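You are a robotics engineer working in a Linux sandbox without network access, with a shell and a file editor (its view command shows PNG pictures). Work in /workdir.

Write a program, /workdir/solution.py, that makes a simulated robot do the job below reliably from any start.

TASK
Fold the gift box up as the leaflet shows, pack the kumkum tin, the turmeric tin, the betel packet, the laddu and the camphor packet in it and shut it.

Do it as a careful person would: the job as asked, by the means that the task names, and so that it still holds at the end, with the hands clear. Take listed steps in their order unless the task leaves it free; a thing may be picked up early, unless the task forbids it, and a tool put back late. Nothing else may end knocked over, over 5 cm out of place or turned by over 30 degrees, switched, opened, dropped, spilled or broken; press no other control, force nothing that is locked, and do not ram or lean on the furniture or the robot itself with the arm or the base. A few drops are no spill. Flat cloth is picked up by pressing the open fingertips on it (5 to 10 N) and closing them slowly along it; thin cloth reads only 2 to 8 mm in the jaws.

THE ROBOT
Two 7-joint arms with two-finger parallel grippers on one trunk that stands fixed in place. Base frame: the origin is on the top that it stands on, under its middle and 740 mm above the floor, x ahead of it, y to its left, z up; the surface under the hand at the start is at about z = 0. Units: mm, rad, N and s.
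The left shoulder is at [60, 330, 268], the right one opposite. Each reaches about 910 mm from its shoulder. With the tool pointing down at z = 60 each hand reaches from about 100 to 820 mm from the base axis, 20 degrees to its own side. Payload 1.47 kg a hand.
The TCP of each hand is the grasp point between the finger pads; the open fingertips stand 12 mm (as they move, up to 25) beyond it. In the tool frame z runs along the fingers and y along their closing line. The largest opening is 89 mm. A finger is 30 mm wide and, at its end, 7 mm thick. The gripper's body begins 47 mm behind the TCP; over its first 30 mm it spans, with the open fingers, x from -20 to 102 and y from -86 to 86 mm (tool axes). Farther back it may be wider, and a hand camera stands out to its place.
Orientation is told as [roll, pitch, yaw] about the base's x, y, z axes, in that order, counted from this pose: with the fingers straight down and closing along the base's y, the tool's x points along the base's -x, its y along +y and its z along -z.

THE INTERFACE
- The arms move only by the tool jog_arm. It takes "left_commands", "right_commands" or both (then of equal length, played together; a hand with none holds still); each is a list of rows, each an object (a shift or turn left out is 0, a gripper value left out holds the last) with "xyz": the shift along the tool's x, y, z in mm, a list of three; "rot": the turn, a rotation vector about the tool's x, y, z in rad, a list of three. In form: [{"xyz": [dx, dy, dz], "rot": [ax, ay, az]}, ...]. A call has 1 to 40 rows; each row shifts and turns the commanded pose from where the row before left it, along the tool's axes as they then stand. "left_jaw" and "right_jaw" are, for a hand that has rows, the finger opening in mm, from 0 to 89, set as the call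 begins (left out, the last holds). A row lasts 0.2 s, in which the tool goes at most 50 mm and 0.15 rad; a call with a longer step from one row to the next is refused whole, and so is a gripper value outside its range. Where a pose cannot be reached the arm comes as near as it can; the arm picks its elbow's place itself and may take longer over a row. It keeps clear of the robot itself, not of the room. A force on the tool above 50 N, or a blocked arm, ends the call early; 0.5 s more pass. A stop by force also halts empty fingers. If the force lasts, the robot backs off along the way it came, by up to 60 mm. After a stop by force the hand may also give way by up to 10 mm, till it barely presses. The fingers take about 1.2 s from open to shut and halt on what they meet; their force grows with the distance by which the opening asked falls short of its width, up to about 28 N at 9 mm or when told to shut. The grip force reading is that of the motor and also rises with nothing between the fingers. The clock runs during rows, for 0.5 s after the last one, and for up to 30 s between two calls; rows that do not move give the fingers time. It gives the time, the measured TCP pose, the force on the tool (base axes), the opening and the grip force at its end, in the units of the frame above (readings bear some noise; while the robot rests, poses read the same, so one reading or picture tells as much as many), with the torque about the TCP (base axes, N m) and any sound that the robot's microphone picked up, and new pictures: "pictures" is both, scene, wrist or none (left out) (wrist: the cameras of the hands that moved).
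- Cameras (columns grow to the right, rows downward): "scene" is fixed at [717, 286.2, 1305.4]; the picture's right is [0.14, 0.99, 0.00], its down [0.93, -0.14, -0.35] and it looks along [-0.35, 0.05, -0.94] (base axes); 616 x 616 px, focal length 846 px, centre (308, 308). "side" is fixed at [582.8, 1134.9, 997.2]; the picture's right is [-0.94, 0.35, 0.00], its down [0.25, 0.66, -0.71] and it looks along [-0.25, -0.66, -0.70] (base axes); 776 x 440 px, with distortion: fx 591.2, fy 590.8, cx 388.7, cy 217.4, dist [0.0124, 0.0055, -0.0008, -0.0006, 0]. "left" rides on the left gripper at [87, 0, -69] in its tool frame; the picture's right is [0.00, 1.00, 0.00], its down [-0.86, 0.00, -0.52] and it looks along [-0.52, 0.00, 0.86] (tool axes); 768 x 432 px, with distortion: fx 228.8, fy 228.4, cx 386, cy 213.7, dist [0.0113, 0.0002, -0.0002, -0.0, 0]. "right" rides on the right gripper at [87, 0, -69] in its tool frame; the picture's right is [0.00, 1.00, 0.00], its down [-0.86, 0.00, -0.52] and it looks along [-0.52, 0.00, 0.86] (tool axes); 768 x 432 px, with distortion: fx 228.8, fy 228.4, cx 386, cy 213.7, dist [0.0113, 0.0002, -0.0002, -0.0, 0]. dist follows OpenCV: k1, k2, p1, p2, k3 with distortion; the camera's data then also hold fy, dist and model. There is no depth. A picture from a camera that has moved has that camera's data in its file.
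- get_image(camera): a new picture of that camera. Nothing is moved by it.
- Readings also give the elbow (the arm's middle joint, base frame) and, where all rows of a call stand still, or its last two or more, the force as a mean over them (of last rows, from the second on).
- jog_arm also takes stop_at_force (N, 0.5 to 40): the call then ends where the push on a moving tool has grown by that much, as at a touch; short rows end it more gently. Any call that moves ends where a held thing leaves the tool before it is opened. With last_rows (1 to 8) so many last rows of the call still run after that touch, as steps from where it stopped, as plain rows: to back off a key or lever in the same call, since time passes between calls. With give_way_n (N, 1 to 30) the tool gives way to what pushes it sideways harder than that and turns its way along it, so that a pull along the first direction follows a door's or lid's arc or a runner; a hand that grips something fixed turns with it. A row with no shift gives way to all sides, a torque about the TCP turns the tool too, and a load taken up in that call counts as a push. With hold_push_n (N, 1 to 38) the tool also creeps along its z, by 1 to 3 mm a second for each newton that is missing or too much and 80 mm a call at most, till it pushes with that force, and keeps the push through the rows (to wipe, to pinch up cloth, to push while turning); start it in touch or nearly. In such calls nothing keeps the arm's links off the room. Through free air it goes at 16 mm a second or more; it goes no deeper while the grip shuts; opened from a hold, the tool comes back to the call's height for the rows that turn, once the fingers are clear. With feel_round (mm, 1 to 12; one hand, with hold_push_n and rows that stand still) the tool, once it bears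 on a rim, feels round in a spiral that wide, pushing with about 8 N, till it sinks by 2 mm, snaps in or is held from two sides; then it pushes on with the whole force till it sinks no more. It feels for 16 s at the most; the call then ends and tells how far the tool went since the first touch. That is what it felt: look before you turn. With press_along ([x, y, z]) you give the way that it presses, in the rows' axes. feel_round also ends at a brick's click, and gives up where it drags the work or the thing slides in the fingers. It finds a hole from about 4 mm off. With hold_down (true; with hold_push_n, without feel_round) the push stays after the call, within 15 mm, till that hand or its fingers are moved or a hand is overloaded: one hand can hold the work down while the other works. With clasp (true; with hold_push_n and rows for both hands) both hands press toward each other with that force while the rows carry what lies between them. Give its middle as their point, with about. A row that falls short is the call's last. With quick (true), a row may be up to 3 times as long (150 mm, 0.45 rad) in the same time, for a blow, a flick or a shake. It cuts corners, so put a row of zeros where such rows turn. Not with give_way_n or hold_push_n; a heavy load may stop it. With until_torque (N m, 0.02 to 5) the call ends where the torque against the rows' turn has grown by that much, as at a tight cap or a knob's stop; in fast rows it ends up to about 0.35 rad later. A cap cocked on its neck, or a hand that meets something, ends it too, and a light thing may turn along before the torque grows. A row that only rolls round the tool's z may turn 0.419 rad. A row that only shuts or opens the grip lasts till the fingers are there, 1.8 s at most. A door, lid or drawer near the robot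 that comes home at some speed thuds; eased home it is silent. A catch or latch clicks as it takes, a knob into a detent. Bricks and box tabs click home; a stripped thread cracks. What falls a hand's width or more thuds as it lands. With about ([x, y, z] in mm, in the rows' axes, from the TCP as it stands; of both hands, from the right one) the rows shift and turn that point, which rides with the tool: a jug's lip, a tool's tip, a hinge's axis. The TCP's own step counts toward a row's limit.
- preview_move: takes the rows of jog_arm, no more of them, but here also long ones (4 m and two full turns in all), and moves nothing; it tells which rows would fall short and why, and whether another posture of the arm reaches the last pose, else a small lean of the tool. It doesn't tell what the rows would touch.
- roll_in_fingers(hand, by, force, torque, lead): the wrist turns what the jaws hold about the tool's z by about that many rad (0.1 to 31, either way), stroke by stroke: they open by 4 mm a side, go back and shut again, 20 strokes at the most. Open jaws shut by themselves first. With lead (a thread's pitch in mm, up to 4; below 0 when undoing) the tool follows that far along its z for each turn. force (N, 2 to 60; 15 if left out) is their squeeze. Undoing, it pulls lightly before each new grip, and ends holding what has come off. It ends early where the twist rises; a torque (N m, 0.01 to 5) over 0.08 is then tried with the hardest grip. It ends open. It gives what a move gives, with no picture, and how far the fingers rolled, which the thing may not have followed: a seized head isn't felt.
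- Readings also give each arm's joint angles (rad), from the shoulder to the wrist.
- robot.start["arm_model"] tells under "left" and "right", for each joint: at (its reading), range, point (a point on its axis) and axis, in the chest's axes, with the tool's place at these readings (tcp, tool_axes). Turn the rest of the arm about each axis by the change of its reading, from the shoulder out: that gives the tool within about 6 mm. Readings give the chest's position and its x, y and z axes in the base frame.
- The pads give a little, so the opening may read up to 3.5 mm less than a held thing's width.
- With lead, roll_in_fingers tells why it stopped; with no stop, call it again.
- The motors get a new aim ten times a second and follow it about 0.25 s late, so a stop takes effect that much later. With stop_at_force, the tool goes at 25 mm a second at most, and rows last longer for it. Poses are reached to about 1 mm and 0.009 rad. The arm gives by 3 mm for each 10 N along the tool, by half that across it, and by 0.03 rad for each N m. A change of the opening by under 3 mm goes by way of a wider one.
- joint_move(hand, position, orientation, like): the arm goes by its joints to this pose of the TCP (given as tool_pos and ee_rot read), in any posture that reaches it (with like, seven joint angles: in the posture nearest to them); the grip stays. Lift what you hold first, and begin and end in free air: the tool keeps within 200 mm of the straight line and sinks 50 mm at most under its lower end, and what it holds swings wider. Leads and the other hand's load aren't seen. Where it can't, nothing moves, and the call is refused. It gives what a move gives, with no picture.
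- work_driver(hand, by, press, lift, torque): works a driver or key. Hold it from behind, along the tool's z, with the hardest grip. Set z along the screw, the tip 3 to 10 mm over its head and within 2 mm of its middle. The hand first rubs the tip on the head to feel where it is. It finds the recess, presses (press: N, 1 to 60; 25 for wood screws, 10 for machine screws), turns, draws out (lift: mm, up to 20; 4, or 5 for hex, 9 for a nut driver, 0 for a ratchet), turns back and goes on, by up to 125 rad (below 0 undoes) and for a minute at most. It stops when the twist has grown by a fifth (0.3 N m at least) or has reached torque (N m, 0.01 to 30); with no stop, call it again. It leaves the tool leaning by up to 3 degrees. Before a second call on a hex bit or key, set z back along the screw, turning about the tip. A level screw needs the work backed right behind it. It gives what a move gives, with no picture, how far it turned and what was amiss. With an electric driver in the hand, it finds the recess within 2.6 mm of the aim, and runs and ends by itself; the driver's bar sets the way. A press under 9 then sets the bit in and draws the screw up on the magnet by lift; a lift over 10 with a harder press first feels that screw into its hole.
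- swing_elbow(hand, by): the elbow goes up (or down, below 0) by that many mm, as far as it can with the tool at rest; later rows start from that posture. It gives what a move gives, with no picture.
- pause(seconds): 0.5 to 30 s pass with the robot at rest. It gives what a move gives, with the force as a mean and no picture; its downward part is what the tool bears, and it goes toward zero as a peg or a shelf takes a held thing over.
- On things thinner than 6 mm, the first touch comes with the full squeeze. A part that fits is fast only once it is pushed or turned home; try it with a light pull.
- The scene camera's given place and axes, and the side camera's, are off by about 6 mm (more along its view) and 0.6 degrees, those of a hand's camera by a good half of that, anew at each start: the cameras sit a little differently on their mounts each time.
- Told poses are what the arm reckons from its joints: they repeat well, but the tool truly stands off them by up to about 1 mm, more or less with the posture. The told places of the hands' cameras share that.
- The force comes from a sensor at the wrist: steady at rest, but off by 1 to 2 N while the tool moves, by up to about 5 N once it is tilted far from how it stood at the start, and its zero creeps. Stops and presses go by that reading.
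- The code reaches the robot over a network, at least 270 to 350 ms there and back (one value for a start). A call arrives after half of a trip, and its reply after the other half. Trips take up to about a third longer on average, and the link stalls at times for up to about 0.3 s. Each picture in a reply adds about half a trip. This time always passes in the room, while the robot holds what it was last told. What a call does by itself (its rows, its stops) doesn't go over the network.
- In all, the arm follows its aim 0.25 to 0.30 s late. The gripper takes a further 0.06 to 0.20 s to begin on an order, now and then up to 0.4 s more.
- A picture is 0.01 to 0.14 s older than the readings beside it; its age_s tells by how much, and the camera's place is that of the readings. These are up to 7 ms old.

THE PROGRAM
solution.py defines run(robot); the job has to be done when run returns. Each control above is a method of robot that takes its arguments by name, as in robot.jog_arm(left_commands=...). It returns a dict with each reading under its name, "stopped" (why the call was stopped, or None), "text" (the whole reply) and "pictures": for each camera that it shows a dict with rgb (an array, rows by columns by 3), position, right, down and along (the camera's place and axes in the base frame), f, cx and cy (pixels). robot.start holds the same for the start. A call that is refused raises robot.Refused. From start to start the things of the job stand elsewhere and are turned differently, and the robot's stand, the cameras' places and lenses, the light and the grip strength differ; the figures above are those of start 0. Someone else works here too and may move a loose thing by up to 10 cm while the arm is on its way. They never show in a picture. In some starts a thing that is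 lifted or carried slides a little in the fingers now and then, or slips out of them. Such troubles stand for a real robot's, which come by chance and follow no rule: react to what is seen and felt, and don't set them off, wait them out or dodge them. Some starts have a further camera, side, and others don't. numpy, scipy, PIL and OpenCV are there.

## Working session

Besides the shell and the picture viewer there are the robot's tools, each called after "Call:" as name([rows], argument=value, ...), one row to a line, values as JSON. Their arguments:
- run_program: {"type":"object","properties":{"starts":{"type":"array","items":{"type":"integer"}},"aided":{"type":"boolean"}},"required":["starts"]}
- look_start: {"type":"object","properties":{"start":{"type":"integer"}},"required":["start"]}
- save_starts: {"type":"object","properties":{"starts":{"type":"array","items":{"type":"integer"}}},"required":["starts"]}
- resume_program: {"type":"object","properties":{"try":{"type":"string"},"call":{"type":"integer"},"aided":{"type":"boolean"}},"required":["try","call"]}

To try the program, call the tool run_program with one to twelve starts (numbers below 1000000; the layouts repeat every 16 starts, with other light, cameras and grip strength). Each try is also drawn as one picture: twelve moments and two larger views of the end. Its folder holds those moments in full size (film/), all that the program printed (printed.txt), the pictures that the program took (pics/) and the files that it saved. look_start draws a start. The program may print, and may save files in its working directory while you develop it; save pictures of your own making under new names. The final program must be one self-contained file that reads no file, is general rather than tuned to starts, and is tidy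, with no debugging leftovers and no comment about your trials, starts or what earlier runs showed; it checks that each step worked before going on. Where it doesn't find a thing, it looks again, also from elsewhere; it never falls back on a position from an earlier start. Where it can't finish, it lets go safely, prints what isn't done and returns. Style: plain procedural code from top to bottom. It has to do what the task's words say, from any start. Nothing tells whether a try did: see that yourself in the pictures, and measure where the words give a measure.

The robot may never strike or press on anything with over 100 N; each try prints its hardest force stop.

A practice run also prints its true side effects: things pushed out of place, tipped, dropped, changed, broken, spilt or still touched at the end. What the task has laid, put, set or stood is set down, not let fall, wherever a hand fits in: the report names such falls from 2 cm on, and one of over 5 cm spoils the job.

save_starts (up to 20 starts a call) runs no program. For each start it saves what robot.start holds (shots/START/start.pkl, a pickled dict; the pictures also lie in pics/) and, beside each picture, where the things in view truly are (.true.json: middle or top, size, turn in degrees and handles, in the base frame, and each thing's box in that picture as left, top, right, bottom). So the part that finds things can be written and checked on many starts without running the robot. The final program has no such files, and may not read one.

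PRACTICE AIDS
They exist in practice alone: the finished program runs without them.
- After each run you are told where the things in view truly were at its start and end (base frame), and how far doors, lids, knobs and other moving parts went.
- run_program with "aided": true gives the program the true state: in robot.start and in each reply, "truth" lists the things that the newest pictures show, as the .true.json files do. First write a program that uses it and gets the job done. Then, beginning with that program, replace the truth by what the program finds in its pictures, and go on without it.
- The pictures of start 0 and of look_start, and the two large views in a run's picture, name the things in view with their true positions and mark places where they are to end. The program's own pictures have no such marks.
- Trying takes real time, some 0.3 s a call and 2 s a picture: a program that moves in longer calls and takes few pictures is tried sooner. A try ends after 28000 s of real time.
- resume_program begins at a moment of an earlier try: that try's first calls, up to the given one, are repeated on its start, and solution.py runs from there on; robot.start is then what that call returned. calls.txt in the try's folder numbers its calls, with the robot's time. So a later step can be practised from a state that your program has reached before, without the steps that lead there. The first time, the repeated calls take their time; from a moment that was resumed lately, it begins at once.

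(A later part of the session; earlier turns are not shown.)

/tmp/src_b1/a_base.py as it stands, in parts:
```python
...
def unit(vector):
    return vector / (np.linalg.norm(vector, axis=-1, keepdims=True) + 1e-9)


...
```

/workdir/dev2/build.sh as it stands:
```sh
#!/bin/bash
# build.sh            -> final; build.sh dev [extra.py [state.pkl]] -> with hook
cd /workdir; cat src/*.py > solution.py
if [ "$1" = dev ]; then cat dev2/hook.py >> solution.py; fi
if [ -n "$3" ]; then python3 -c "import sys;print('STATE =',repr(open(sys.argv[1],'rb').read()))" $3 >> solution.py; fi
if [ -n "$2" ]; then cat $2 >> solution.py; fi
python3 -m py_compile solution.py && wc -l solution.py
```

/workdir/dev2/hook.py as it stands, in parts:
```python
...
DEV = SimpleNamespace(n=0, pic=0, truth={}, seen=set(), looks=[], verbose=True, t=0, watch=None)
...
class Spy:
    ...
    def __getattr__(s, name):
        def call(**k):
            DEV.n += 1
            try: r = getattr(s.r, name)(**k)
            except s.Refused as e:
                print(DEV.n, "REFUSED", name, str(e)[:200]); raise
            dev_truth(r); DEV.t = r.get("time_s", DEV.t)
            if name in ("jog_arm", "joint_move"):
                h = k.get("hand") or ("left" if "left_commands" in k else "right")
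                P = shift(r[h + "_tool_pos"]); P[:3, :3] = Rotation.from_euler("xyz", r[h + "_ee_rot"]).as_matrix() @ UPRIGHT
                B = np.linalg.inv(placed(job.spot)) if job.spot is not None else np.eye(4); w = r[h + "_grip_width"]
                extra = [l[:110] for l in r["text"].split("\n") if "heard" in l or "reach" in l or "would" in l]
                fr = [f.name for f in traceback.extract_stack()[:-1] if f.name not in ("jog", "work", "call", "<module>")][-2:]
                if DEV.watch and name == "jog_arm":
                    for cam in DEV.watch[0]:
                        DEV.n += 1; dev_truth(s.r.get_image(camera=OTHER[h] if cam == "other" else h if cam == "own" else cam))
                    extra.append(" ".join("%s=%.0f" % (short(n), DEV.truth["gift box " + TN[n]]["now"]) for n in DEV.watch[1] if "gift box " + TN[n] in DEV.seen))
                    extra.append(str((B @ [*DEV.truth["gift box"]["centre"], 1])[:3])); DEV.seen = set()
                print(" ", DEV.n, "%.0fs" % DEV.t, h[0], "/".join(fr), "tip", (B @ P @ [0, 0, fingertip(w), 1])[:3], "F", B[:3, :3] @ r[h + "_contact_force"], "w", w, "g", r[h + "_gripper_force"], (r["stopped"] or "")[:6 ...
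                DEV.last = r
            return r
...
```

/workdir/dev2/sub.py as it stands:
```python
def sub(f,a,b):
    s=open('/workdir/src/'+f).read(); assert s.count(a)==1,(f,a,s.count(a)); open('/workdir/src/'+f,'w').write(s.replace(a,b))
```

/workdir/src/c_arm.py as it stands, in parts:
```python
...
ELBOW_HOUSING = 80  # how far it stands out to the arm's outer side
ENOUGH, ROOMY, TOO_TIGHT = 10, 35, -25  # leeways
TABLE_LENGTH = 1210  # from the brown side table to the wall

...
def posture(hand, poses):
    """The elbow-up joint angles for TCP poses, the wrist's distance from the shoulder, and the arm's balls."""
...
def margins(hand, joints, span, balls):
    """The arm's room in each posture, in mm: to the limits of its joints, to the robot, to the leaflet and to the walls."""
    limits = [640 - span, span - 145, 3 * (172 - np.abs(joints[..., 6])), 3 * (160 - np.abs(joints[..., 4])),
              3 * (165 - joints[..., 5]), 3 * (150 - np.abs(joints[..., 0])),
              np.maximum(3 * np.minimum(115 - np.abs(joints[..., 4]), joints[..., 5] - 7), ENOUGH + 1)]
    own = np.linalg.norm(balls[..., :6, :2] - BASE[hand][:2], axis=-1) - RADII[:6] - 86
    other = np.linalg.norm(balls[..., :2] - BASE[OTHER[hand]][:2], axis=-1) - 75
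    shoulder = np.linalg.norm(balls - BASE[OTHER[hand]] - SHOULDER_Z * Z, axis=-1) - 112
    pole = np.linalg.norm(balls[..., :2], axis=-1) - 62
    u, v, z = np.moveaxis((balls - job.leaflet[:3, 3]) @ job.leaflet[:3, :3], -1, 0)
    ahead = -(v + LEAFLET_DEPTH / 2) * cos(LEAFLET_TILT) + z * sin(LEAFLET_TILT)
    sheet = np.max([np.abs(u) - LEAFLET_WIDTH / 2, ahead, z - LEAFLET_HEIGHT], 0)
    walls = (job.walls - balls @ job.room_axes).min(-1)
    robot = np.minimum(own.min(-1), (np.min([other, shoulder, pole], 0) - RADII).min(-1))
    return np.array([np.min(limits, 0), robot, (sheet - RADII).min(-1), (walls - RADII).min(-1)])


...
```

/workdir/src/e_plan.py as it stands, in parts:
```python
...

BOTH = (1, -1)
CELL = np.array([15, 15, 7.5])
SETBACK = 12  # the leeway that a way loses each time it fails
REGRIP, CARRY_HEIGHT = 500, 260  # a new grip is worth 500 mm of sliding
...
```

```bash
cd /workdir; python3 - <<'E'
exec(open('dev2/sub.py').read())
sub('c_arm.py','''joints[..., 5] - 7), ENOUGH + 1)]''','''joints[..., 5] - 7), 0)]''')
sub('e_plan.py','''BOTH = (1, -1)
''','''BOTH = (1, -1)
ENOUGH, ROOMY, TOO_TIGHT = 10, 35, -25  # leeways
''')
sub('c_arm.py','''ENOUGH, ROOMY, TOO_TIGHT = 10, 35, -25  # leeways
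''','')
sub('../dev2/hook.py','''                print(" ", DEV.n, "%.0fs" % DEV.t, h[0]''','''                j_, s_, b_ = posture(h, P); a_ = unit(b_[-4] - b_[-3]); e_ = np.array(r[h + "_elbow"])
                if (e_ - b_[-4]) @ a_ + 80 > 25 or (e_ - b_[-3]) @ a_ < -25: extra.append("ELBOW %.0f %.0f j %s" % ((e_ - b_[-4]) @ a_ + 80, (e_ - b_[-3]) @ a_, j_.round()))
                print(" ", DEV.n, "%.0fs" % DEV.t, h[0]''')
E
(timeout 560 python3 dev2/mock.py 12 0 7 > /tmp/m1.txt 2>&1 &); timeout 560 python3 dev2/mock.py 4 2 11 > /tmp/m2.txt 2>&1; sleep 10; cat /tmp/m1.txt /tmp/m2.txt | cut -c1-420
```

```text
12 t27 calls 81 rows 395 lift:l0 move(lsi n18>[336. 236. 116.]) crease:l22 lift:l12 move(rsi n4>[351. 206. 124.]) crease:r30 ear:l50 ear:l63 ear:r17 ear:r10 move(rsi n3>[337. 233. 124.]) tipf:l37 FRONT:l22 tipb:l63 move(rsi n16>[412. 203.  34.]) WING:r33 move(rsi n12>[382. 233. 116.]) WING:l43 FLAP:l43 kum:l53/78 tur:l46/72 bet:l55/58 lad:l48/95 cam:l49/113 move(rsi n12>[367. 293.  34.]) SHUT:l34 press:l80
0 t21 calls 81 rows 464 lift:r3 move(rsi n25>[235. 180.  56.]) crease:r33 lift:l23 crease:l23 ear:r53 ear:r42 move(rsi n12>[244. 103. 130.]) ear:l41 move(rsi n5>[303. 134. 131.]) ear:r18 move(rsi n3>[292. 163. 123.]) tipf:l9 move(rsi n8>[217.  73. 130.]) FRONT:r20 move(rfr n11>[352. 223. 123.]) tipb:l34 WING:l25 move(rsi n19>[337. 148.  18.]) WING:r13 FLAP:r14 kum:l46/36 tur:l29/30 bet:l48/60 lad:l47/71 cam:l53/93 mo
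7 t35 calls 84 rows 453 move(lfl n3>[159. -62. -93.]) lift:l22 crease:l17 move(rsi n13>[ 264.  -77. -176.]) lift:r25 crease:r37 ear:l67 ear:r35 ear:r34 move(rsi n3>[ 272.  -57. -175.]) ear:l26 tipf:r26 move(rsi n6>[ 262. -121. -176.]) FRONT:l15 tipb:r36 move(rsi n23>[352.  29. 102.]) WING:l22 move(rfr n7>[337. -61.  72.]) WING:r30 FLAP:r30 kum:r49/34L20 tur:r65/32L10 bet:r46/59 lad:r55/28 cam:r64/66 move(rsi n10>[307
4 t36 calls 105 rows 641 move(rfl n12>[202.  79. 166.]) lift:r20 crease:l23 move(rsi n24>[ 382. -236. -149.]) lift:l29 crease:l39 ear:l53 ear:l41 ear:r36 move(lsi n22>[ 319. -184.   69.]) ear:l48 move(lsi n3>[ 333. -210.   61.]) tipf:r36 FRONT:r27 tipb:r38 move(rfr n12>[ 498. -210.   91.]) WING:r27 move(rfr n5>[ 453. -225.  114.]) WING:l28 FLAP:l28 move(rfr n13>[ 333. -120. -179.]) kum:l79/51 tur:l83/57 bet:l35/39 la
2 t40 calls 78 rows 382 move(lfl n6>[162.   1. -82.]) lift:r14 crease:r12 move(lsi n17>[282. -89.   0.]) lift:r30 crease:r40 ear:r44 ear:l41 ear:r46 move(rsi n16>[ 349. -282.   54.]) ear:r44 move(rsi n39>[ 289. -116. -172.]) tipf:r36 FRONT:l16 tipb:r66 move(rfr n14>[304.  79. 158.]) WING:l23 move(rfr n6>[ 244.   79. -164.]) WING:l30 FLAP:l30 kum:l53/24L10 tur:l49/41 bet:l48/35L20 lad:l50/26L10 cam:l45/23 move(rfr n4>
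11 t24 calls 85 rows 451 move(rfl n4>[171.  91. 127.]) lift:r16 move(rsi n7>[261. 121. 112.]) crease:r24 lift:r14 crease:r21 ear:r24 ear:r44 ear:l48 move(rsi n4>[298.  92. 120.]) ear:r21 move(rsi n13>[199.  30. 180.]) tipf:l17 move(rsi n7>[214.  60. 142.]) FRONT:r20 move(rfr n5>[214.  75. 172.]) tipb:l23 CARRY(rfr n16>[214. 135. -76.]) WING:r27 move(rsi n11>[ 244.  120. -150.]) WING:l19 FLAP:l19 kum:r33/63 tur:r33/73
```

```bash
cd /workdir; dev2/build.sh dev
```

```text
2030 solution.py
```

Call:
run_program(starts=[116,112,114,115,117,123,122,127])

```text
start 116: the program ran to its end; ended at 1395 s after 642 calls; force stops 0; side effects: none; picture: runs/109_start116/film.png
truly, at the start (base frame, mm): gift box middle [232.0, 244.0, 2.0], turned 166.0 degrees; kumkum tin middle [236.0, 559.0, 19.0], turned 68.0 degrees; gift box inside top [232.0, 243.0, 3.0], turned 166.0 degrees; turmeric tin middle [245.0, 641.0, 19.0], turned 72.0 degrees; betel packet middle [82.0, 588.0, 19.0], turned 80.0 degrees; laddu middle [166.0, 615.0, 24.0], turned 76.0 degrees; camphor packet middle [96.0, 674.0, 19.0], turned 84.0 degrees; gift box leaflet middle [516.0, 175.0, 133.0], turned -98.0 degrees; gift box left lid wing middle [303.0, 45.0, 2.0], turned to 0.0 degrees (shut 90.0, open 0.0); gift box left back ear middle [334.0, 128.0, 2.0], turned to 0.0 degrees (shut 90.0, open 0.0); gift box left side middle [356.0, 214.0, 2.0], turned to 0.0 degrees (shut 90.0, open 0.0); purple felt board middle [166.0, 615.0, 5.0], turned 78.0 degrees; gift box lid middle [191.0, 75.0, 2.0], turned to -0.0 degrees (shut 90.0, open 0.0); gift box lid flap middle [172.0, -3.0, 2.0], turned to 0.0 degrees (shut 90.0, open 0.0); gift box back wall middle [211.0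, 157.0, 2.0], turned to -0.0 degrees (shut 90.0, open 0.0); gift box left front ear middle [377.0, 302.0, 2.0], turned to -0.0 degrees (shut 90.0, open 0.0)
truly, at the end (base frame, mm): gift box middle [424.0, -184.0, 2.0], turned 145.0 degrees; kumkum tin middle [236.0, 559.0, 19.0], turned 68.0 degrees; gift box inside top [424.0, -185.0, 3.0], turned 145.0 degrees; turmeric tin middle [245.0, 641.0, 19.0], turned 72.0 degrees; betel packet middle [82.0, 588.0, 19.0], turned 80.0 degrees; laddu middle [166.0, 615.0, 24.0], turned 76.0 degrees; camphor packet middle [96.0, 674.0, 19.0], turned 84.0 degrees; gift box inner wall middle [466.0, -125.0, 57.0], turned to 70.4 degrees (shut 90.0, open 0.0); gift box wall top middle [479.0, -105.0, 45.0], turned to 37.1 degrees (shut 90.0, open 0.0); gift box lid flap middle [312.0, -347.0, 123.0], turned to 60.0 degrees (shut 90.0, open 0.0); gift box lid middle [338.0, -310.0, 67.0], turned to -0.3 degrees (shut 90.0, open 0.0); gift box left lid wing middle [422.0, -357.0, 84.0], turned to 92.0 degrees (shut 90.0, open 0.0); gift box right lid wing middle [263.0, -248.0, 84.0], turned to 91.2 degrees (shut 90.0, open 0.0); gift box left back ear middle [451.0, -280.0, 30.0], turned to 83.8 degrees (shut 90.0, open 0.0); gift box left front ear middle [523.0, -174.0, 30.0], turned to 84.2 degrees (shut 90.0, open 0.0); gift box right back ear middle [327.0, -193.0, 29.0], turned to 85.3 degrees (shut 90.0, open 0.0)
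truly, parts that move: gift box left lid wing turns from 90 (shut) to 0 (open) degrees: 0 at the start, 0 to 162.2 on the way, 92 at the end; gift box left back ear turns from 90 (shut) to 0 (open) degrees: 0 at the start, -16.3 to 147.6 on the way, 83.8 at the end; gift box left side turns from 90 (shut) to 0 (open) degrees: 0 at the start, 0 to 143.9 on the way, 83.6 at the end; gift box lid turns from 90 (shut) to 0 (open) degrees: -0 at the start, -1.5 to 11.8 on the way, -0.3 at the end; gift box lid flap turns from 90 (shut) to 0 (open) degrees: 0 at the start, -9.9 to 115.5 on the way, 60 at the end; gift box back wall turns from 90 (shut) to 0 (open) degrees: -0 at the start, -1.7 to 85 on the way, 36.8 at the end; gift box left front ear turns from 90 (shut) to 0 (open) degrees: -0 at the start, -16 to 148.2 on the way, 84.2 at the end; gift box front wall turns from 90 (shut) to 0 (open) degrees: -0 at the start, -0 to 91.5 on the way, 51.8 at the end
90 w-=93 e-+=85 e--=90
  612 1295s r travel/swing tip [-15.5 242.9 318. ] F [ 0.1 -0.2  0.3] w 88.8 g 0.0 
  613 1298s l travel/swing tip [ 31.  -11.8 247.9] F [-0.2 -0.3 -1.2] w 88.8 g 0.0 
LOOK 616 ['s', 'l', 'r'] [ 443.1 -160.9  145.7]  share 0.50 hits 156 cpu 13.1 fr=87 to=78 in=101 ba=14 li=4 fl=80 s+=85 w+=93 e++=85 e+-=90 s-=89 w-=92 e-+=85 e--=90
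  617 1315s l travel/swing tip [ 264.4 -243.6  317.5] F [-0.1 -0.3 -1.2] w 88.8 g 0.1 
  618 1317s r travel/swing tip [ -0.2  -0.5 247.9] F [-0.3 -0.1  0.5] w 88.8 g 0.0 
LOOK 621 ['s', 'l', 'r'] [ 443.4 -159.1  145.5]  share 0.54 hits 100 cpu 14.6 fr=90 to=78 in=101 ba=29 li=4 fl=80 s+=90 w+=93 e++=85 e+-=90 s-=89 w-=93 e-+=85 e--=90
  622 1335s l do_steps/free_hands tip [ 264.5 -243.6  317.7] F [-0.1 -0.6 -1.4] w 88.8 g 0.1 
  623 1336s l do_steps/free_hands tip [ 264.5 -243.6  317.7] F [-0.  -0.5 -1.2] w 88.8 g 0.1 
  624 1337s r do_steps/free_hands tip [ -0.1  -0.4 247.8] F [ 0.1 -0.1  0.4] w 88.8 g 0.0 
  625 1338s r do_steps/free_hands tip [ -0.1  -0.4 247.8] F [-0.1 -0.2  0.1] w 88.8 g 0.0 
Trying again, as the box cannot be made out.
LOOK 628 ['s', 'l', 'r'] [ 443.4 -159.   145.4]  share 0.54 hits 99 cpu 14.1 fr=90 to=78 in=101 ba=29 li=4 fl=80 s+=90 w+=93 e++=85 e+-=90 s-=89 w-=93 e-+=85 e--=90
  629 1356s r travel/swing tip [-15.6 242.8 318.2] F [-0.1 -0.2  0.3] w 88.8 g 0.1 
  630 1359s l travel/swing tip [ 31.2 -12.  247.4] F [-0.1 -0.4 -1.1] w 88.8 g 0.1 
LOOK 633 ['s', 'l', 'r'] [ 443.6 -162.3  145.6]  share 0.49 hits 146 cpu 10.2 fr=86 to=78 in=101 ba=15 li=4 fl=80 s+=89 w+=93 e++=85 e+-=90 s-=90 w-=93 e-+=85 e--=90
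  634 1373s l travel/swing tip [ 263.5 -243.   317.8] F [-0.  -0.5 -1. ] w 88.8 g 0.0 
  635 1375s r travel/swing tip [  0.5  -0.8 247.7] F [-0.6 -0.2  0.4] w 88.8 g 0.0 
LOOK 638 ['s', 'l', 'r'] [ 443.6 -158.8  145.5]  share 0.52 hits 96 cpu 13.2 fr=90 to=78 in=101 ba=29 li=4 fl=80 s+=90 w+=93 e++=85 e+-=90 s-=89 w-=93 e-+=85 e--=90
  639 1391s l do_steps/free_hands tip [ 265.  -244.1  317.9] F [-0.1 -0.3 -1.8] w 88.8 g 0.1 
  640 1392s l do_steps/free_hands tip [ 265.  -244.   317.8] F [-0.2 -0.5 -1.5] w 88.8 g 0.0 
  641 1394s r do_steps/free_hands tip [ -0.1   0.1 247.8] F [-0.3 -0.3  0.2] w 88.8 g 0.0 
  642 1395s r do_steps/free_hands tip [ -0.1   0.1 247.8] F [-0.3  0.2  0.2] w 88.8 g 0.0 
Gave up, as the box cannot be made out. Not done: pack the kumkum tin, pack the turmeric tin, pack the betel packet, pack the laddu, pack the camphor packet, shut the lid.
END 642 1395s

start 112: the program ran to its end; ended at 1652 s after 910 calls; force stops 1, the hardest at 51 N; side effects: none; picture: runs/109_start112/film.png
truly, at the start (base frame, mm): gift box middle [175.0, 240.0, 2.0], turned -132.0 degrees; kumkum tin middle [404.0, 382.0, 19.0], turned -67.0 degrees; gift box inside top [177.0, 239.0, 3.0], turned -132.0 degrees; turmeric tin middle [456.0, 318.0, 19.0], turned -63.0 degrees; betel packet middle [533.0, 470.0, 19.0], turned -55.0 degrees; laddu middle [493.0, 392.0, 24.0], turned -59.0 degrees; camphor packet middle [584.0, 399.0, 19.0], turned -51.0 degrees; gift box leaflet middle [451.0, -33.0, 133.0], turned -132.0 degrees; gift box lid flap middle [365.0, 71.0, 2.0], turned to 0.0 degrees (shut 90.0, open 0.0); gift box lid middle [305.0, 124.0, 2.0], turned to -0.0 degrees (shut 90.0, open 0.0); gift box left lid wing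 middle [385.0, 209.0, 2.0], turned to 0.0 degrees (shut 90.0, open 0.0); gift box left side middle [260.0, 335.0, 2.0], turned to 0.0 degrees (shut 90.0, open 0.0); purple felt board middle [493.0, 392.0, 5.0], turned -57.0 degrees; gift box right lid wing middle [230.0, 36.0, 2.0], turned to 0.0 degrees (shut 90.0, open 0.0); gift box left front ear middle [193.0, 395.0, 2.0], turned to -0.0 degrees (shut 90.0, open 0.0); gift box left back ear middle [327.0, 275.0, 2.0], turned to 0.0 degrees (shut 90.0, open 0.0)
truly, at the end (base frame, mm): gift box middle [288.0, 141.0, 2.0], turned 4.0 degrees; kumkum tin middle [234.0, 162.0, 13.0], turned -40.0 degrees; gift box inside top [288.0, 143.0, 3.0], turned 4.0 degrees; turmeric tin middle [342.0, 172.0, 13.0], turned -27.0 degrees; betel packet middle [253.0, 114.0, 13.0], turned -176.0 degrees; laddu middle [287.0, 167.0, 18.0], turned -86.0 degrees; camphor packet middle [326.0, 116.0, 13.0], turned 4.0 degrees; gift box wall top middle [292.0, 81.0, 54.0], turned to 72.4 degrees (shut 90.0, open 0.0); gift box lid middle [287.0, 148.0, 52.0], turned to 93.3 degrees (shut 90.0, open 0.0); gift box lid flap middle [292.0, 89.0, 30.0], turned to 86.5 degrees (shut 90.0, open 0.0); gift box inner wall middle [292.0, 84.0, 29.0], turned to 106.5 degrees (shut 90.0, open 0.0); gift box front wall middle [293.0, 77.0, 27.0], turned to 89.7 degrees (shut 90.0, open 0.0); gift box left front ear middle [220.0, 75.0, 27.0], turned to 89.6 degrees (shut 90.0, open 0.0); gift box right front ear middle [364.0, 86.0, 27.0], turned to 89.6 degrees (shut 90.0, open 0.0); gift box right lid wing middle [383.0, 153.0, 33.0], turned to 92.6 degrees (shut 90.0, open 0.0); gift box left lid wing middle [191.0, 138.0, 33.0], turned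 to 92.2 degrees (shut 90.0, open 0.0)
truly, parts that move: gift box lid flap turns from 90 (shut) to 0 (open) degrees: 0 at the start, -1.5 to 115.4 on the way, 86.5 at the end; gift box lid turns from 90 (shut) to 0 (open) degrees: -0 at the start, -1.9 to 93.3 on the way, 93.3 at the end; gift box left lid wing turns from 90 (shut) to 0 (open) degrees: 0 at the start, 0 to 162.5 on the way, 92.2 at the end; gift box left side turns from 90 (shut) to 0 (open) degrees: 0 at the start, 0 to 137 on the way, 88.6 at the end; gift box right lid wing turns from 90 (shut) to 0 (open) degrees: 0 at the start, 0 to 163.6 on the way, 92.6 at the end; gift box left front ear turns from 90 (shut) to 0 (open) degrees: -0 at the start, -3.4 to 149 on the way, 89.6 at the end; gift box left back ear turns from 90 (shut) to 0 (open) degrees: 0 at the start, -3.5 to 150.7 on the way, 89.4 at the end; gift box back wall turns from 90 (shut) to 0 (open) degrees: -0 at the start, -13.8 to 90.5 on the way, 87.6 at the end
ip [ -0.2 -80.2  33.7] F [-0.2 -1.   0.8] w 0.0 g 20.2 
  887 1611s l do_steps/shut_lid tip [ -0.2 130.  134.7] F [-0.8  1.3  1. ] w 0.0 g 20.4 
  888 1613s l do_steps/shut_lid tip [  0.   76.8 106. ] F [-0.8  1.7  1. ] w 0.0 g 22.1  ELBOW -83 -31 j [ 10. -47.  -0. 174.  25.  51.  89.]
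  889 1615s l do_steps/shut_lid tip [ 0.6 54.5 97.3] F [0.4 3.6 3.6] w 0.0 g 22.3  ELBOW -91 -41 j [ 17. -43.  -0. 174.  27.  45.  93.]
  890 1618s l do_steps/shut_lid tip [ 0.1 33.  73.3] F [0.3 3.  3.4] w 0.0 g 22.0  ELBOW -93 -52 j [ 24. -35.  -0. 174.  30.  35.  95.]
  891 1620s r do_steps/shut_lid tip [   1.1 -107.5   80. ] F [-0.6 -0.9  0.4] w 0.0 g 20.1 
  892 1624s r do_steps/shut_lid tip [  0.1 -65.8  56.7] F [ 0.7 -3.1  1. ] w 0.0 g 21.7 
  893 1626s l do_steps/shut_lid tip [ 0.4 29.6 67.9] F [-0.7  5.7  7.3] w 0.0 g 21.7  ELBOW -116 -58 j [ 31. -29.  -0. 170.  10.  35. 118.]
  894 1627s r do_steps/shut_lid tip [  -0.4 -145.5  139.2] F [-0.5 -0.6  0.7] w 0.0 g 20.5 
  895 1630s l do_steps/shut_lid tip [ 0.5 26.9 55.3] F [-0.9  1.8  5.1] w 0.0 g 21.9  ELBOW -139 -96 j [ 41. -15.  -0. 159. -12.  45. 145.]
  896 1631s l do_steps/shut_lid tip [ -0.6  29.4 113.7] F [-0.8  1.   1. ] w 0.0 g 20.6  ELBOW -136 -59 j [ 33. -36.  -0. 165.   4.  49. 124.]
LOOK 899 ['s', 'l', 'r'] [287.1 140.6   4.4]  share 0.89 hits 340 cpu 1.2 fr=92 to=78 in=101 ba=86 li=90 fl=90 s+=92 w+=93 e++=84 e+-=87 s-=90 w-=93 e-+=85 e--=87
STATE 899 1631s
  900 1635s r travel/swing tip [   1.5 -142.3  220.3] F [-0.8 -0.6  0.3] w 0.0 g 20.1 
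  901 1638s r travel/swing tip [  35.1 -309.4  305.7] F [-0.6 -0.9  0.6] w 0.0 g 20.8 
  902 1639s l travel/rise tip [  0.9  31.9 121.1] F [-0.8  0.9  1. ] w 0.0 g 20.9  ELBOW -138 -59 j [ 33. -36.  -0. 164.   4.  50. 125.]
  903 1641s l travel/swing tip [ -0.1 -30.3 121.2] F [-0.7  0.8  1.1] w 0.0 g 20.3 
LOOK 905 ['s', 'l'] [288.1 141.9   4.2]  share 0.96 hits 235 cpu 0.4 fr=89 to=78 in=101 ba=90 li=89 fl=90 s+=94 w+=93 e++=86 e+-=90 s-=90 w-=93 e-+=87 e--=90
WAY 905 press_lid room 80 {'hand': 'left', 'dislike': 0, 'facing': (0, 1)}
  906 1645s l do_steps/press_lid tip [  0.4 -29.8  94.8] F [-1.   0.7  1.3] w 0.0 g 20.6 
  907 1650s l do_steps/press_lid tip [ -0.2 -30.4  52.6] F [-0.2  0.5  2.6] w 0.0 g 22.5 
  908 1651s l press_lid/rise tip [ -0.5 -29.9 179.9] F [-1.   0.9  1.8] w 0.0 g 20.8 
LOOK 910 ['s', 'l'] [288.8 142.4   4.3]  share 0.97 hits 346 cpu 1.0 fr=88 to=78 in=101 ba=90 li=89 fl=90 s+=95 w+=93 e++=87 e+-=90 s-=94 w-=93 e-+=87 e--=90
END 910 1651s

start 114: the program ran to its end; ended at 1246 s after 669 calls; force stops 0; side effects: none; picture: runs/109_start114/film.png
truly, at the start (base frame, mm): gift box middle [147.0, -74.0, 2.0], turned -82.0 degrees; kumkum tin middle [243.0, 262.0, 19.0], turned 7.0 degrees; gift box inside top [149.0, -74.0, 3.0], turned -82.0 degrees; turmeric tin middle [319.0, 294.0, 19.0], turned 11.0 degrees; betel packet middle [195.0, 411.0, 19.0], turned 19.0 degrees; laddu middle [258.0, 351.0, 24.0], turned 15.0 degrees; camphor packet middle [277.0, 440.0, 19.0], turned 23.0 degrees; gift box leaflet middle [545.0, 6.0, 133.0], turned -89.0 degrees; gift box lid flap middle [399.0, -40.0, 2.0], turned to 0.0 degrees (shut 90.0, open 0.0); gift box lid middle [320.0, -51.0, 2.0], turned to -0.0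 degrees (shut 90.0, open 0.0); gift box left lid wing middle [308.0, 64.0, 2.0], turned to 0.0 degrees (shut 90.0, open 0.0); gift box right lid wing middle [338.0, -165.0, 2.0], turned to 0.0 degrees (shut 90.0, open 0.0); gift box back wall middle [236.0, -62.0, 2.0], turned to -0.0 degrees (shut 90.0, open 0.0); gift box left back ear middle [219.0, 64.0, 2.0], turned to 0.0 degrees (shut 90.0, open 0.0); gift box right back ear middle [253.0, -188.0, 2.0], turned to 0.0 degrees (shut 90.0, open 0.0)
truly, at the end (base frame, mm): gift box middle [290.0, -91.0, 2.0], turned 2.0 degrees; kumkum tin middle [236.0, -66.0, 13.0], turned -30.0 degrees; gift box inside top [290.0, -90.0, 3.0], turned 2.0 degrees; turmeric tin middle [344.0, -65.0, 13.0], turned -18.0 degrees; betel packet middle [255.0, -114.0, 13.0], turned -89.0 degrees; laddu middle [291.0, -69.0, 18.0], turned -60.0 degrees; camphor packet middle [328.0, -119.0, 13.0], turned 2.0 degrees; gift box wall top middle [292.0, -152.0, 53.0], turned to 84.5 degrees (shut 90.0, open 0.0); gift box lid middle [290.0, -86.0, 50.0], turned to 92.8 degrees (shut 90.0, open 0.0); gift box inner wall middle [292.0, -149.0, 28.0], turned to 94.7 degrees (shut 90.0, open 0.0); gift box lid flap middle [292.0, -145.0, 26.0], turned to 87.3 degrees (shut 90.0, open 0.0); gift box front wall middle [292.0, -156.0, 27.0], turned to 89.5 degrees (shut 90.0, open 0.0); gift box left front ear middle [219.0, -154.0, 27.0], turned to 89.6 degrees (shut 90.0, open 0.0); gift box right front ear middle [364.0, -150.0, 27.0], turned to 89.6 degrees (shut 90.0, open 0.0); gift box left lid wing middle [193.0, -91.0, 31.0], turned to 91.6 degrees (shut 90.0, open 0.0); gift box back wall middle [288.0, -27.0, 27.0], turned to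 89.6 degrees (shut 90.0, open 0.0)
truly, parts that move: gift box lid flap turns from 90 (shut) to 0 (open) degrees: 0 at the start, -1.5 to 115.5 on the way, 87.3 at the end; gift box lid turns from 90 (shut) to 0 (open) degrees: -0 at the start, -1.6 to 92.8 on the way, 92.8 at the end; gift box left lid wing turns from 90 (shut) to 0 (open) degrees: 0 at the start, 0 to 161.8 on the way, 91.6 at the end; gift box right lid wing turns from 90 (shut) to 0 (open) degrees: 0 at the start, 0 to 162 on the way, 91.9 at the end; gift box back wall turns from 90 (shut) to 0 (open) degrees: -0 at the start, -1.2 to 90.5 on the way, 89.6 at the end; gift box left back ear turns from 90 (shut) to 0 (open) degrees: 0 at the start, -26.8 to 148.9 on the way, 89.6 at the end; gift box right back ear turns from 90 (shut) to 0 (open) degrees: 0 at the start, -29.6 to 149.5 on the way, 89.6 at the end; gift box right side turns from 90 (shut) to 0 (open) degrees: 0 at the start, 0 to 149.3 on the way, 89.5 at the end
0}
  641 1195s l travel/rise tip [  1.1 217.5 211.3] F [ 0.9 -1.5 -0.1] w 0.0 g 20.8 
  642 1196s l travel/swing tip [  0.7 225.8 210.4] F [ 0.6 -1.4 -0.2] w 0.0 g 20.3 
  643 1198s l do_steps/shut_lid tip [ -0.8 227.   79. ] F [ 0.7 -1.2 -0.1] w 0.0 g 20.6 
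  644 1200s r travel/rise tip [   1.5 -304.8  305.7] F [-0.9  1.1 -0.1] w 0.0 g 22.0 
  645 1204s r travel/swing tip [ -0.  -87.6 210.6] F [-0.5  0.9 -0.3] w 0.0 g 23.0 
  646 1206s r do_steps/shut_lid tip [  0.3 -80.1  34.9] F [-0.6  1.  -0.1] w 0.0 g 22.6 
  647 1208s l do_steps/shut_lid tip [ -0.7 130.  134.7] F [ 0.7 -0.3 -0.7] w 0.0 g 22.1 
  648 1210s l do_steps/shut_lid tip [  0.2  76.  106.7] F [ 1.2 -0.2 -0.2] w 0.0 g 22.2 
  649 1212s l do_steps/shut_lid tip [-0.  54.8 96.6] F [1.4 1.8 1.8] w 0.0 g 22.5 
  650 1214s l do_steps/shut_lid tip [ 0.2 32.  73.9] F [0.8 0.2 2.5] w 0.0 g 21.9 
  651 1216s r do_steps/shut_lid tip [  -0.2 -107.8   80.4] F [-1.   1.2 -0.2] w 0.0 g 22.5 
  652 1220s r do_steps/shut_lid tip [ -0.2 -65.3  57. ] F [-0.  -1.4  0. ] w 0.0 g 22.0 
  653 1222s l do_steps/shut_lid tip [-0.1 29.9 67.2] F [-0.4  2.1  4.8] w 0.0 g 21.6 
  654 1224s r do_steps/shut_lid tip [   0.  -145.   140.1] F [-1.2  1.1  0. ] w 0.0 g 22.5 
  655 1226s l do_steps/shut_lid tip [ 0.2 27.  55.1] F [ 0.3 -0.8  3. ] w 0.0 g 22.3 
  656 1228s l do_steps/shut_lid tip [ -0.9  29.4 114.2] F [ 0.3 -1.2 -0.4] w 0.0 g 20.8 
LOOK 659 ['s', 'l', 'r'] [290.5 -92.4   1.6]  share 0.92 hits 365 cpu 1.2 fr=88 to=78 in=101 ba=89 li=88 fl=90 s+=93 w+=93 e++=86 e+-=90 s-=93 w-=93 e-+=86 e--=90
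STATE 659 1228s
  660 1233s r travel/swing tip [   2.4 -302.9  305.6] F [-1.1  0.9  0.1] w 0.0 g 22.8 
  661 1234s l travel/rise tip [  0.   31.3 118.5] F [ 0.4 -1.2 -0.8] w 0.0 g 20.5 
  662 1235s l travel/swing tip [ -0.4 -29.9 117.6] F [ 0.1 -0.9 -0.4] w 0.0 g 20.0 
LOOK 664 ['s', 'l'] [290.1 -92.4   1.8]  share 0.95 hits 232 cpu 0.4 fr=89 to=78 in=101 ba=89 li=88 fl=90 s+=93 w+=93 e++=86 e+-=90 s-=91 w-=93 e-+=85 e--=90
WAY 664 press_lid room 52 {'hand': 'left', 'dislike': 0, 'facing': (0, 1)}
  665 1238s l do_steps/press_lid tip [ -0.3 -29.5  95.1] F [ 0.8 -0.8  0. ] w 0.0 g 20.2 
  666 1244s l do_steps/press_lid tip [ -0.1 -29.6  52.2] F [ 0.9 -1.1 -0.5] w 0.0 g 20.7 
  667 1245s l press_lid/rise tip [ -0.7 -29.8 178.9] F [ 0.9 -0.9 -0.7] w 0.0 g 20.3 
LOOK 669 ['s', 'l'] [291.7 -91.1   1.8]  share 0.94 hits 269 cpu 0.9 fr=87 to=78 in=101 ba=89 li=90 fl=90 s+=95 w+=93 e++=87 e+-=90 s-=93 w-=93 e-+=87 e--=90
END 669 1245s

start 115: the program ran to its end; ended at 1020 s after 523 calls; force stops 0; side effects: none; picture: runs/109_start115/film.png
truly, at the start (base frame, mm): gift box middle [503.0, -683.0, 2.0], turned -18.0 degrees; kumkum tin middle [337.0, -252.0, 19.0], turned -122.0 degrees; gift box inside top [503.0, -681.0, 3.0], turned -18.0 degrees; turmeric tin middle [314.0, -331.0, 19.0], turned -118.0 degrees; betel packet middle [483.0, -306.0, 19.0], turned -110.0 degrees; laddu middle [397.0, -318.0, 24.0], turned -114.0 degrees; camphor packet middle [455.0, -389.0, 19.0], turned -106.0 degrees; gift box left lid wing middle [448.0, -478.0, 2.0], turned to 0.0 degrees (shut 90.0, open 0.0); gift box left back ear middle [410.0, -559.0, 2.0], turned to 0.0 degrees (shut 90.0, open 0.0); gift box lid middle [557.0, -517.0, 2.0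], turned to -0.0 degrees (shut 90.0, open 0.0); gift box lid flap middle [582.0, -441.0, 2.0], turned to -0.0 degrees (shut 90.0, open 0.0); purple felt board middle [397.0, -318.0, 5.0], turned -112.0 degrees; gift box back wall middle [530.0, -598.0, 2.0], turned to -0.0 degrees (shut 90.0, open 0.0); gift box left side middle [382.0, -643.0, 2.0], turned to 0.0 degrees (shut 90.0, open 0.0); gift box right lid wing middle [668.0, -550.0, 2.0], turned to 0.0 degrees (shut 90.0, open 0.0); gift box right back ear middle [651.0, -638.0, 2.0], turned to 0.0 degrees (shut 90.0, open 0.0)
truly, at the end (base frame, mm): gift box middle [428.0, -58.0, 2.0], turned 13.0 degrees; kumkum tin middle [370.0, -48.0, 13.0], turned -172.0 degrees; gift box inside top [427.0, -57.0, 3.0], turned 13.0 degrees; turmeric tin middle [476.0, -20.0, 13.0], turned -134.0 degrees; betel packet middle [399.0, -89.0, 13.0], turned -168.0 degrees; laddu middle [423.0, -33.0, 18.0], turned -147.0 degrees; camphor packet middle [470.0, -74.0, 13.0], turned -167.0 degrees; gift box wall top middle [441.0, -118.0, 54.0], turned to 72.8 degrees (shut 90.0, open 0.0); gift box lid middle [426.0, -51.0, 52.0], turned to 92.9 degrees (shut 90.0, open 0.0); gift box lid flap middle [439.0, -110.0, 30.0], turned to 86.8 degrees (shut 90.0, open 0.0); gift box inner wall middle [440.0, -114.0, 29.0], turned to 106.1 degrees (shut 90.0, open 0.0); gift box front wall middle [442.0, -121.0, 27.0], turned to 89.7 degrees (shut 90.0, open 0.0); gift box right front ear middle [512.0, -102.0, 27.0], turned to 89.6 degrees (shut 90.0, open 0.0); gift box left front ear middle [370.0, -134.0, 27.0], turned to 89.6 degrees (shut 90.0, open 0.0); gift box right lid wing middle [521.0, -33.0, 33.0], turned to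 90.1 degrees (shut 90.0, open 0.0); gift box left lid wing middle [333.0, -75.0, 33.0], turned to 92.0 degrees (shut 90.0, open 0.0)
truly, parts that move: gift box left lid wing turns from 90 (shut) to 0 (open) degrees: 0 at the start, 0 to 162 on the way, 92 at the end; gift box left back ear turns from 90 (shut) to 0 (open) degrees: 0 at the start, -17.7 to 150.1 on the way, 89.4 at the end; gift box lid turns from 90 (shut) to 0 (open) degrees: -0 at the start, -1.7 to 92.9 on the way, 92.9 at the end; gift box lid flap turns from 90 (shut) to 0 (open) degrees: -0 at the start, -1.5 to 115.5 on the way, 86.8 at the end; gift box back wall turns from 90 (shut) to 0 (open) degrees: -0 at the start, -3.5 to 90.5 on the way, 87.5 at the end; gift box left side turns from 90 (shut) to 0 (open) degrees: 0 at the start, 0 to 144.4 on the way, 89.5 at the end; gift box right lid wing turns from 90 (shut) to 0 (open) degrees: 0 at the start, 0 to 159 on the way, 90.1 at the end; gift box right back ear turns from 90 (shut) to 0 (open) degrees: 0 at the start, -20.7 to 149.5 on the way, 89.4 at the end
d': 'left', 'dislike': 0}
  495 968s l travel/rise tip [  7.  217.2 212.3] F [-0.3 -0.4 -0.3] w 0.0 g 22.8 
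  496 969s l travel/swing tip [  0.4 225.1 212.2] F [-0.3 -0.2 -0.2] w 0.0 g 22.9 
  497 971s l do_steps/shut_lid tip [  0.1 225.2  80.5] F [-0.3  0.3  0.1] w 0.0 g 22.5 
  498 972s r travel/rise tip [-175.9 -241.5  305.3] F [ 0.3 -0.4  0.1] w 0.0 g 23.2 
  499 975s r travel/swing tip [ -0.8 -88.2 211.7] F [0.3 0.3 0.1] w 0.0 g 23.2 
  500 978s r do_steps/shut_lid tip [  0.3 -80.6  35.4] F [0.5 0.3 0. ] w 0.0 g 22.2 
  501 980s l do_steps/shut_lid tip [ -0.4 130.  135.1] F [-0.3  0.3 -0.4] w 0.0 g 21.8 
  502 983s l do_steps/shut_lid tip [  0.   75.8 106.6] F [0.3 1.3 0.3] w 0.0 g 21.9 
  503 984s l do_steps/shut_lid tip [ 0.8 54.2 96.9] F [0.4 2.5 2.6] w 0.0 g 22.5 
  504 987s l do_steps/shut_lid tip [ 0.5 32.1 74.3] F [ 0.  -0.3  3. ] w 0.0 g 22.0 
  505 989s r do_steps/shut_lid tip [  -0.2 -107.5   80.1] F [ 0.2 -0.  -0.6] w 0.0 g 22.7 
  506 993s r do_steps/shut_lid tip [  0.3 -65.8  57.1] F [ 1.  -2.8 -0.2] w 0.0 g 22.2 
  507 995s l do_steps/shut_lid tip [ 0.6 29.4 68.2] F [-1.   3.6  6.1] w 0.0 g 22.3 
  508 997s r do_steps/shut_lid tip [  -0.3 -145.7  140.5] F [ 0.2 -0.2 -0.2] w 0.0 g 22.9 
  509 1000s l do_steps/shut_lid tip [ 0.4 26.6 54.9] F [0.1 1.3 2.5] w 0.0 g 22.3 
  510 1001s l do_steps/shut_lid tip [ -0.3  29.4 113.1] F [-0.2  0.4 -0.5] w 0.0 g 22.7 
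LOOK 513 ['s', 'l', 'r'] [428.4 -57.6  12.9]  share 0.87 hits 232 cpu 0.7 fr=89 to=78 in=101 ba=91 li=85 fl=90 s+=91 w+=93 e++=86 e+-=89 s-=93 w-=93 e-+=85 e--=90
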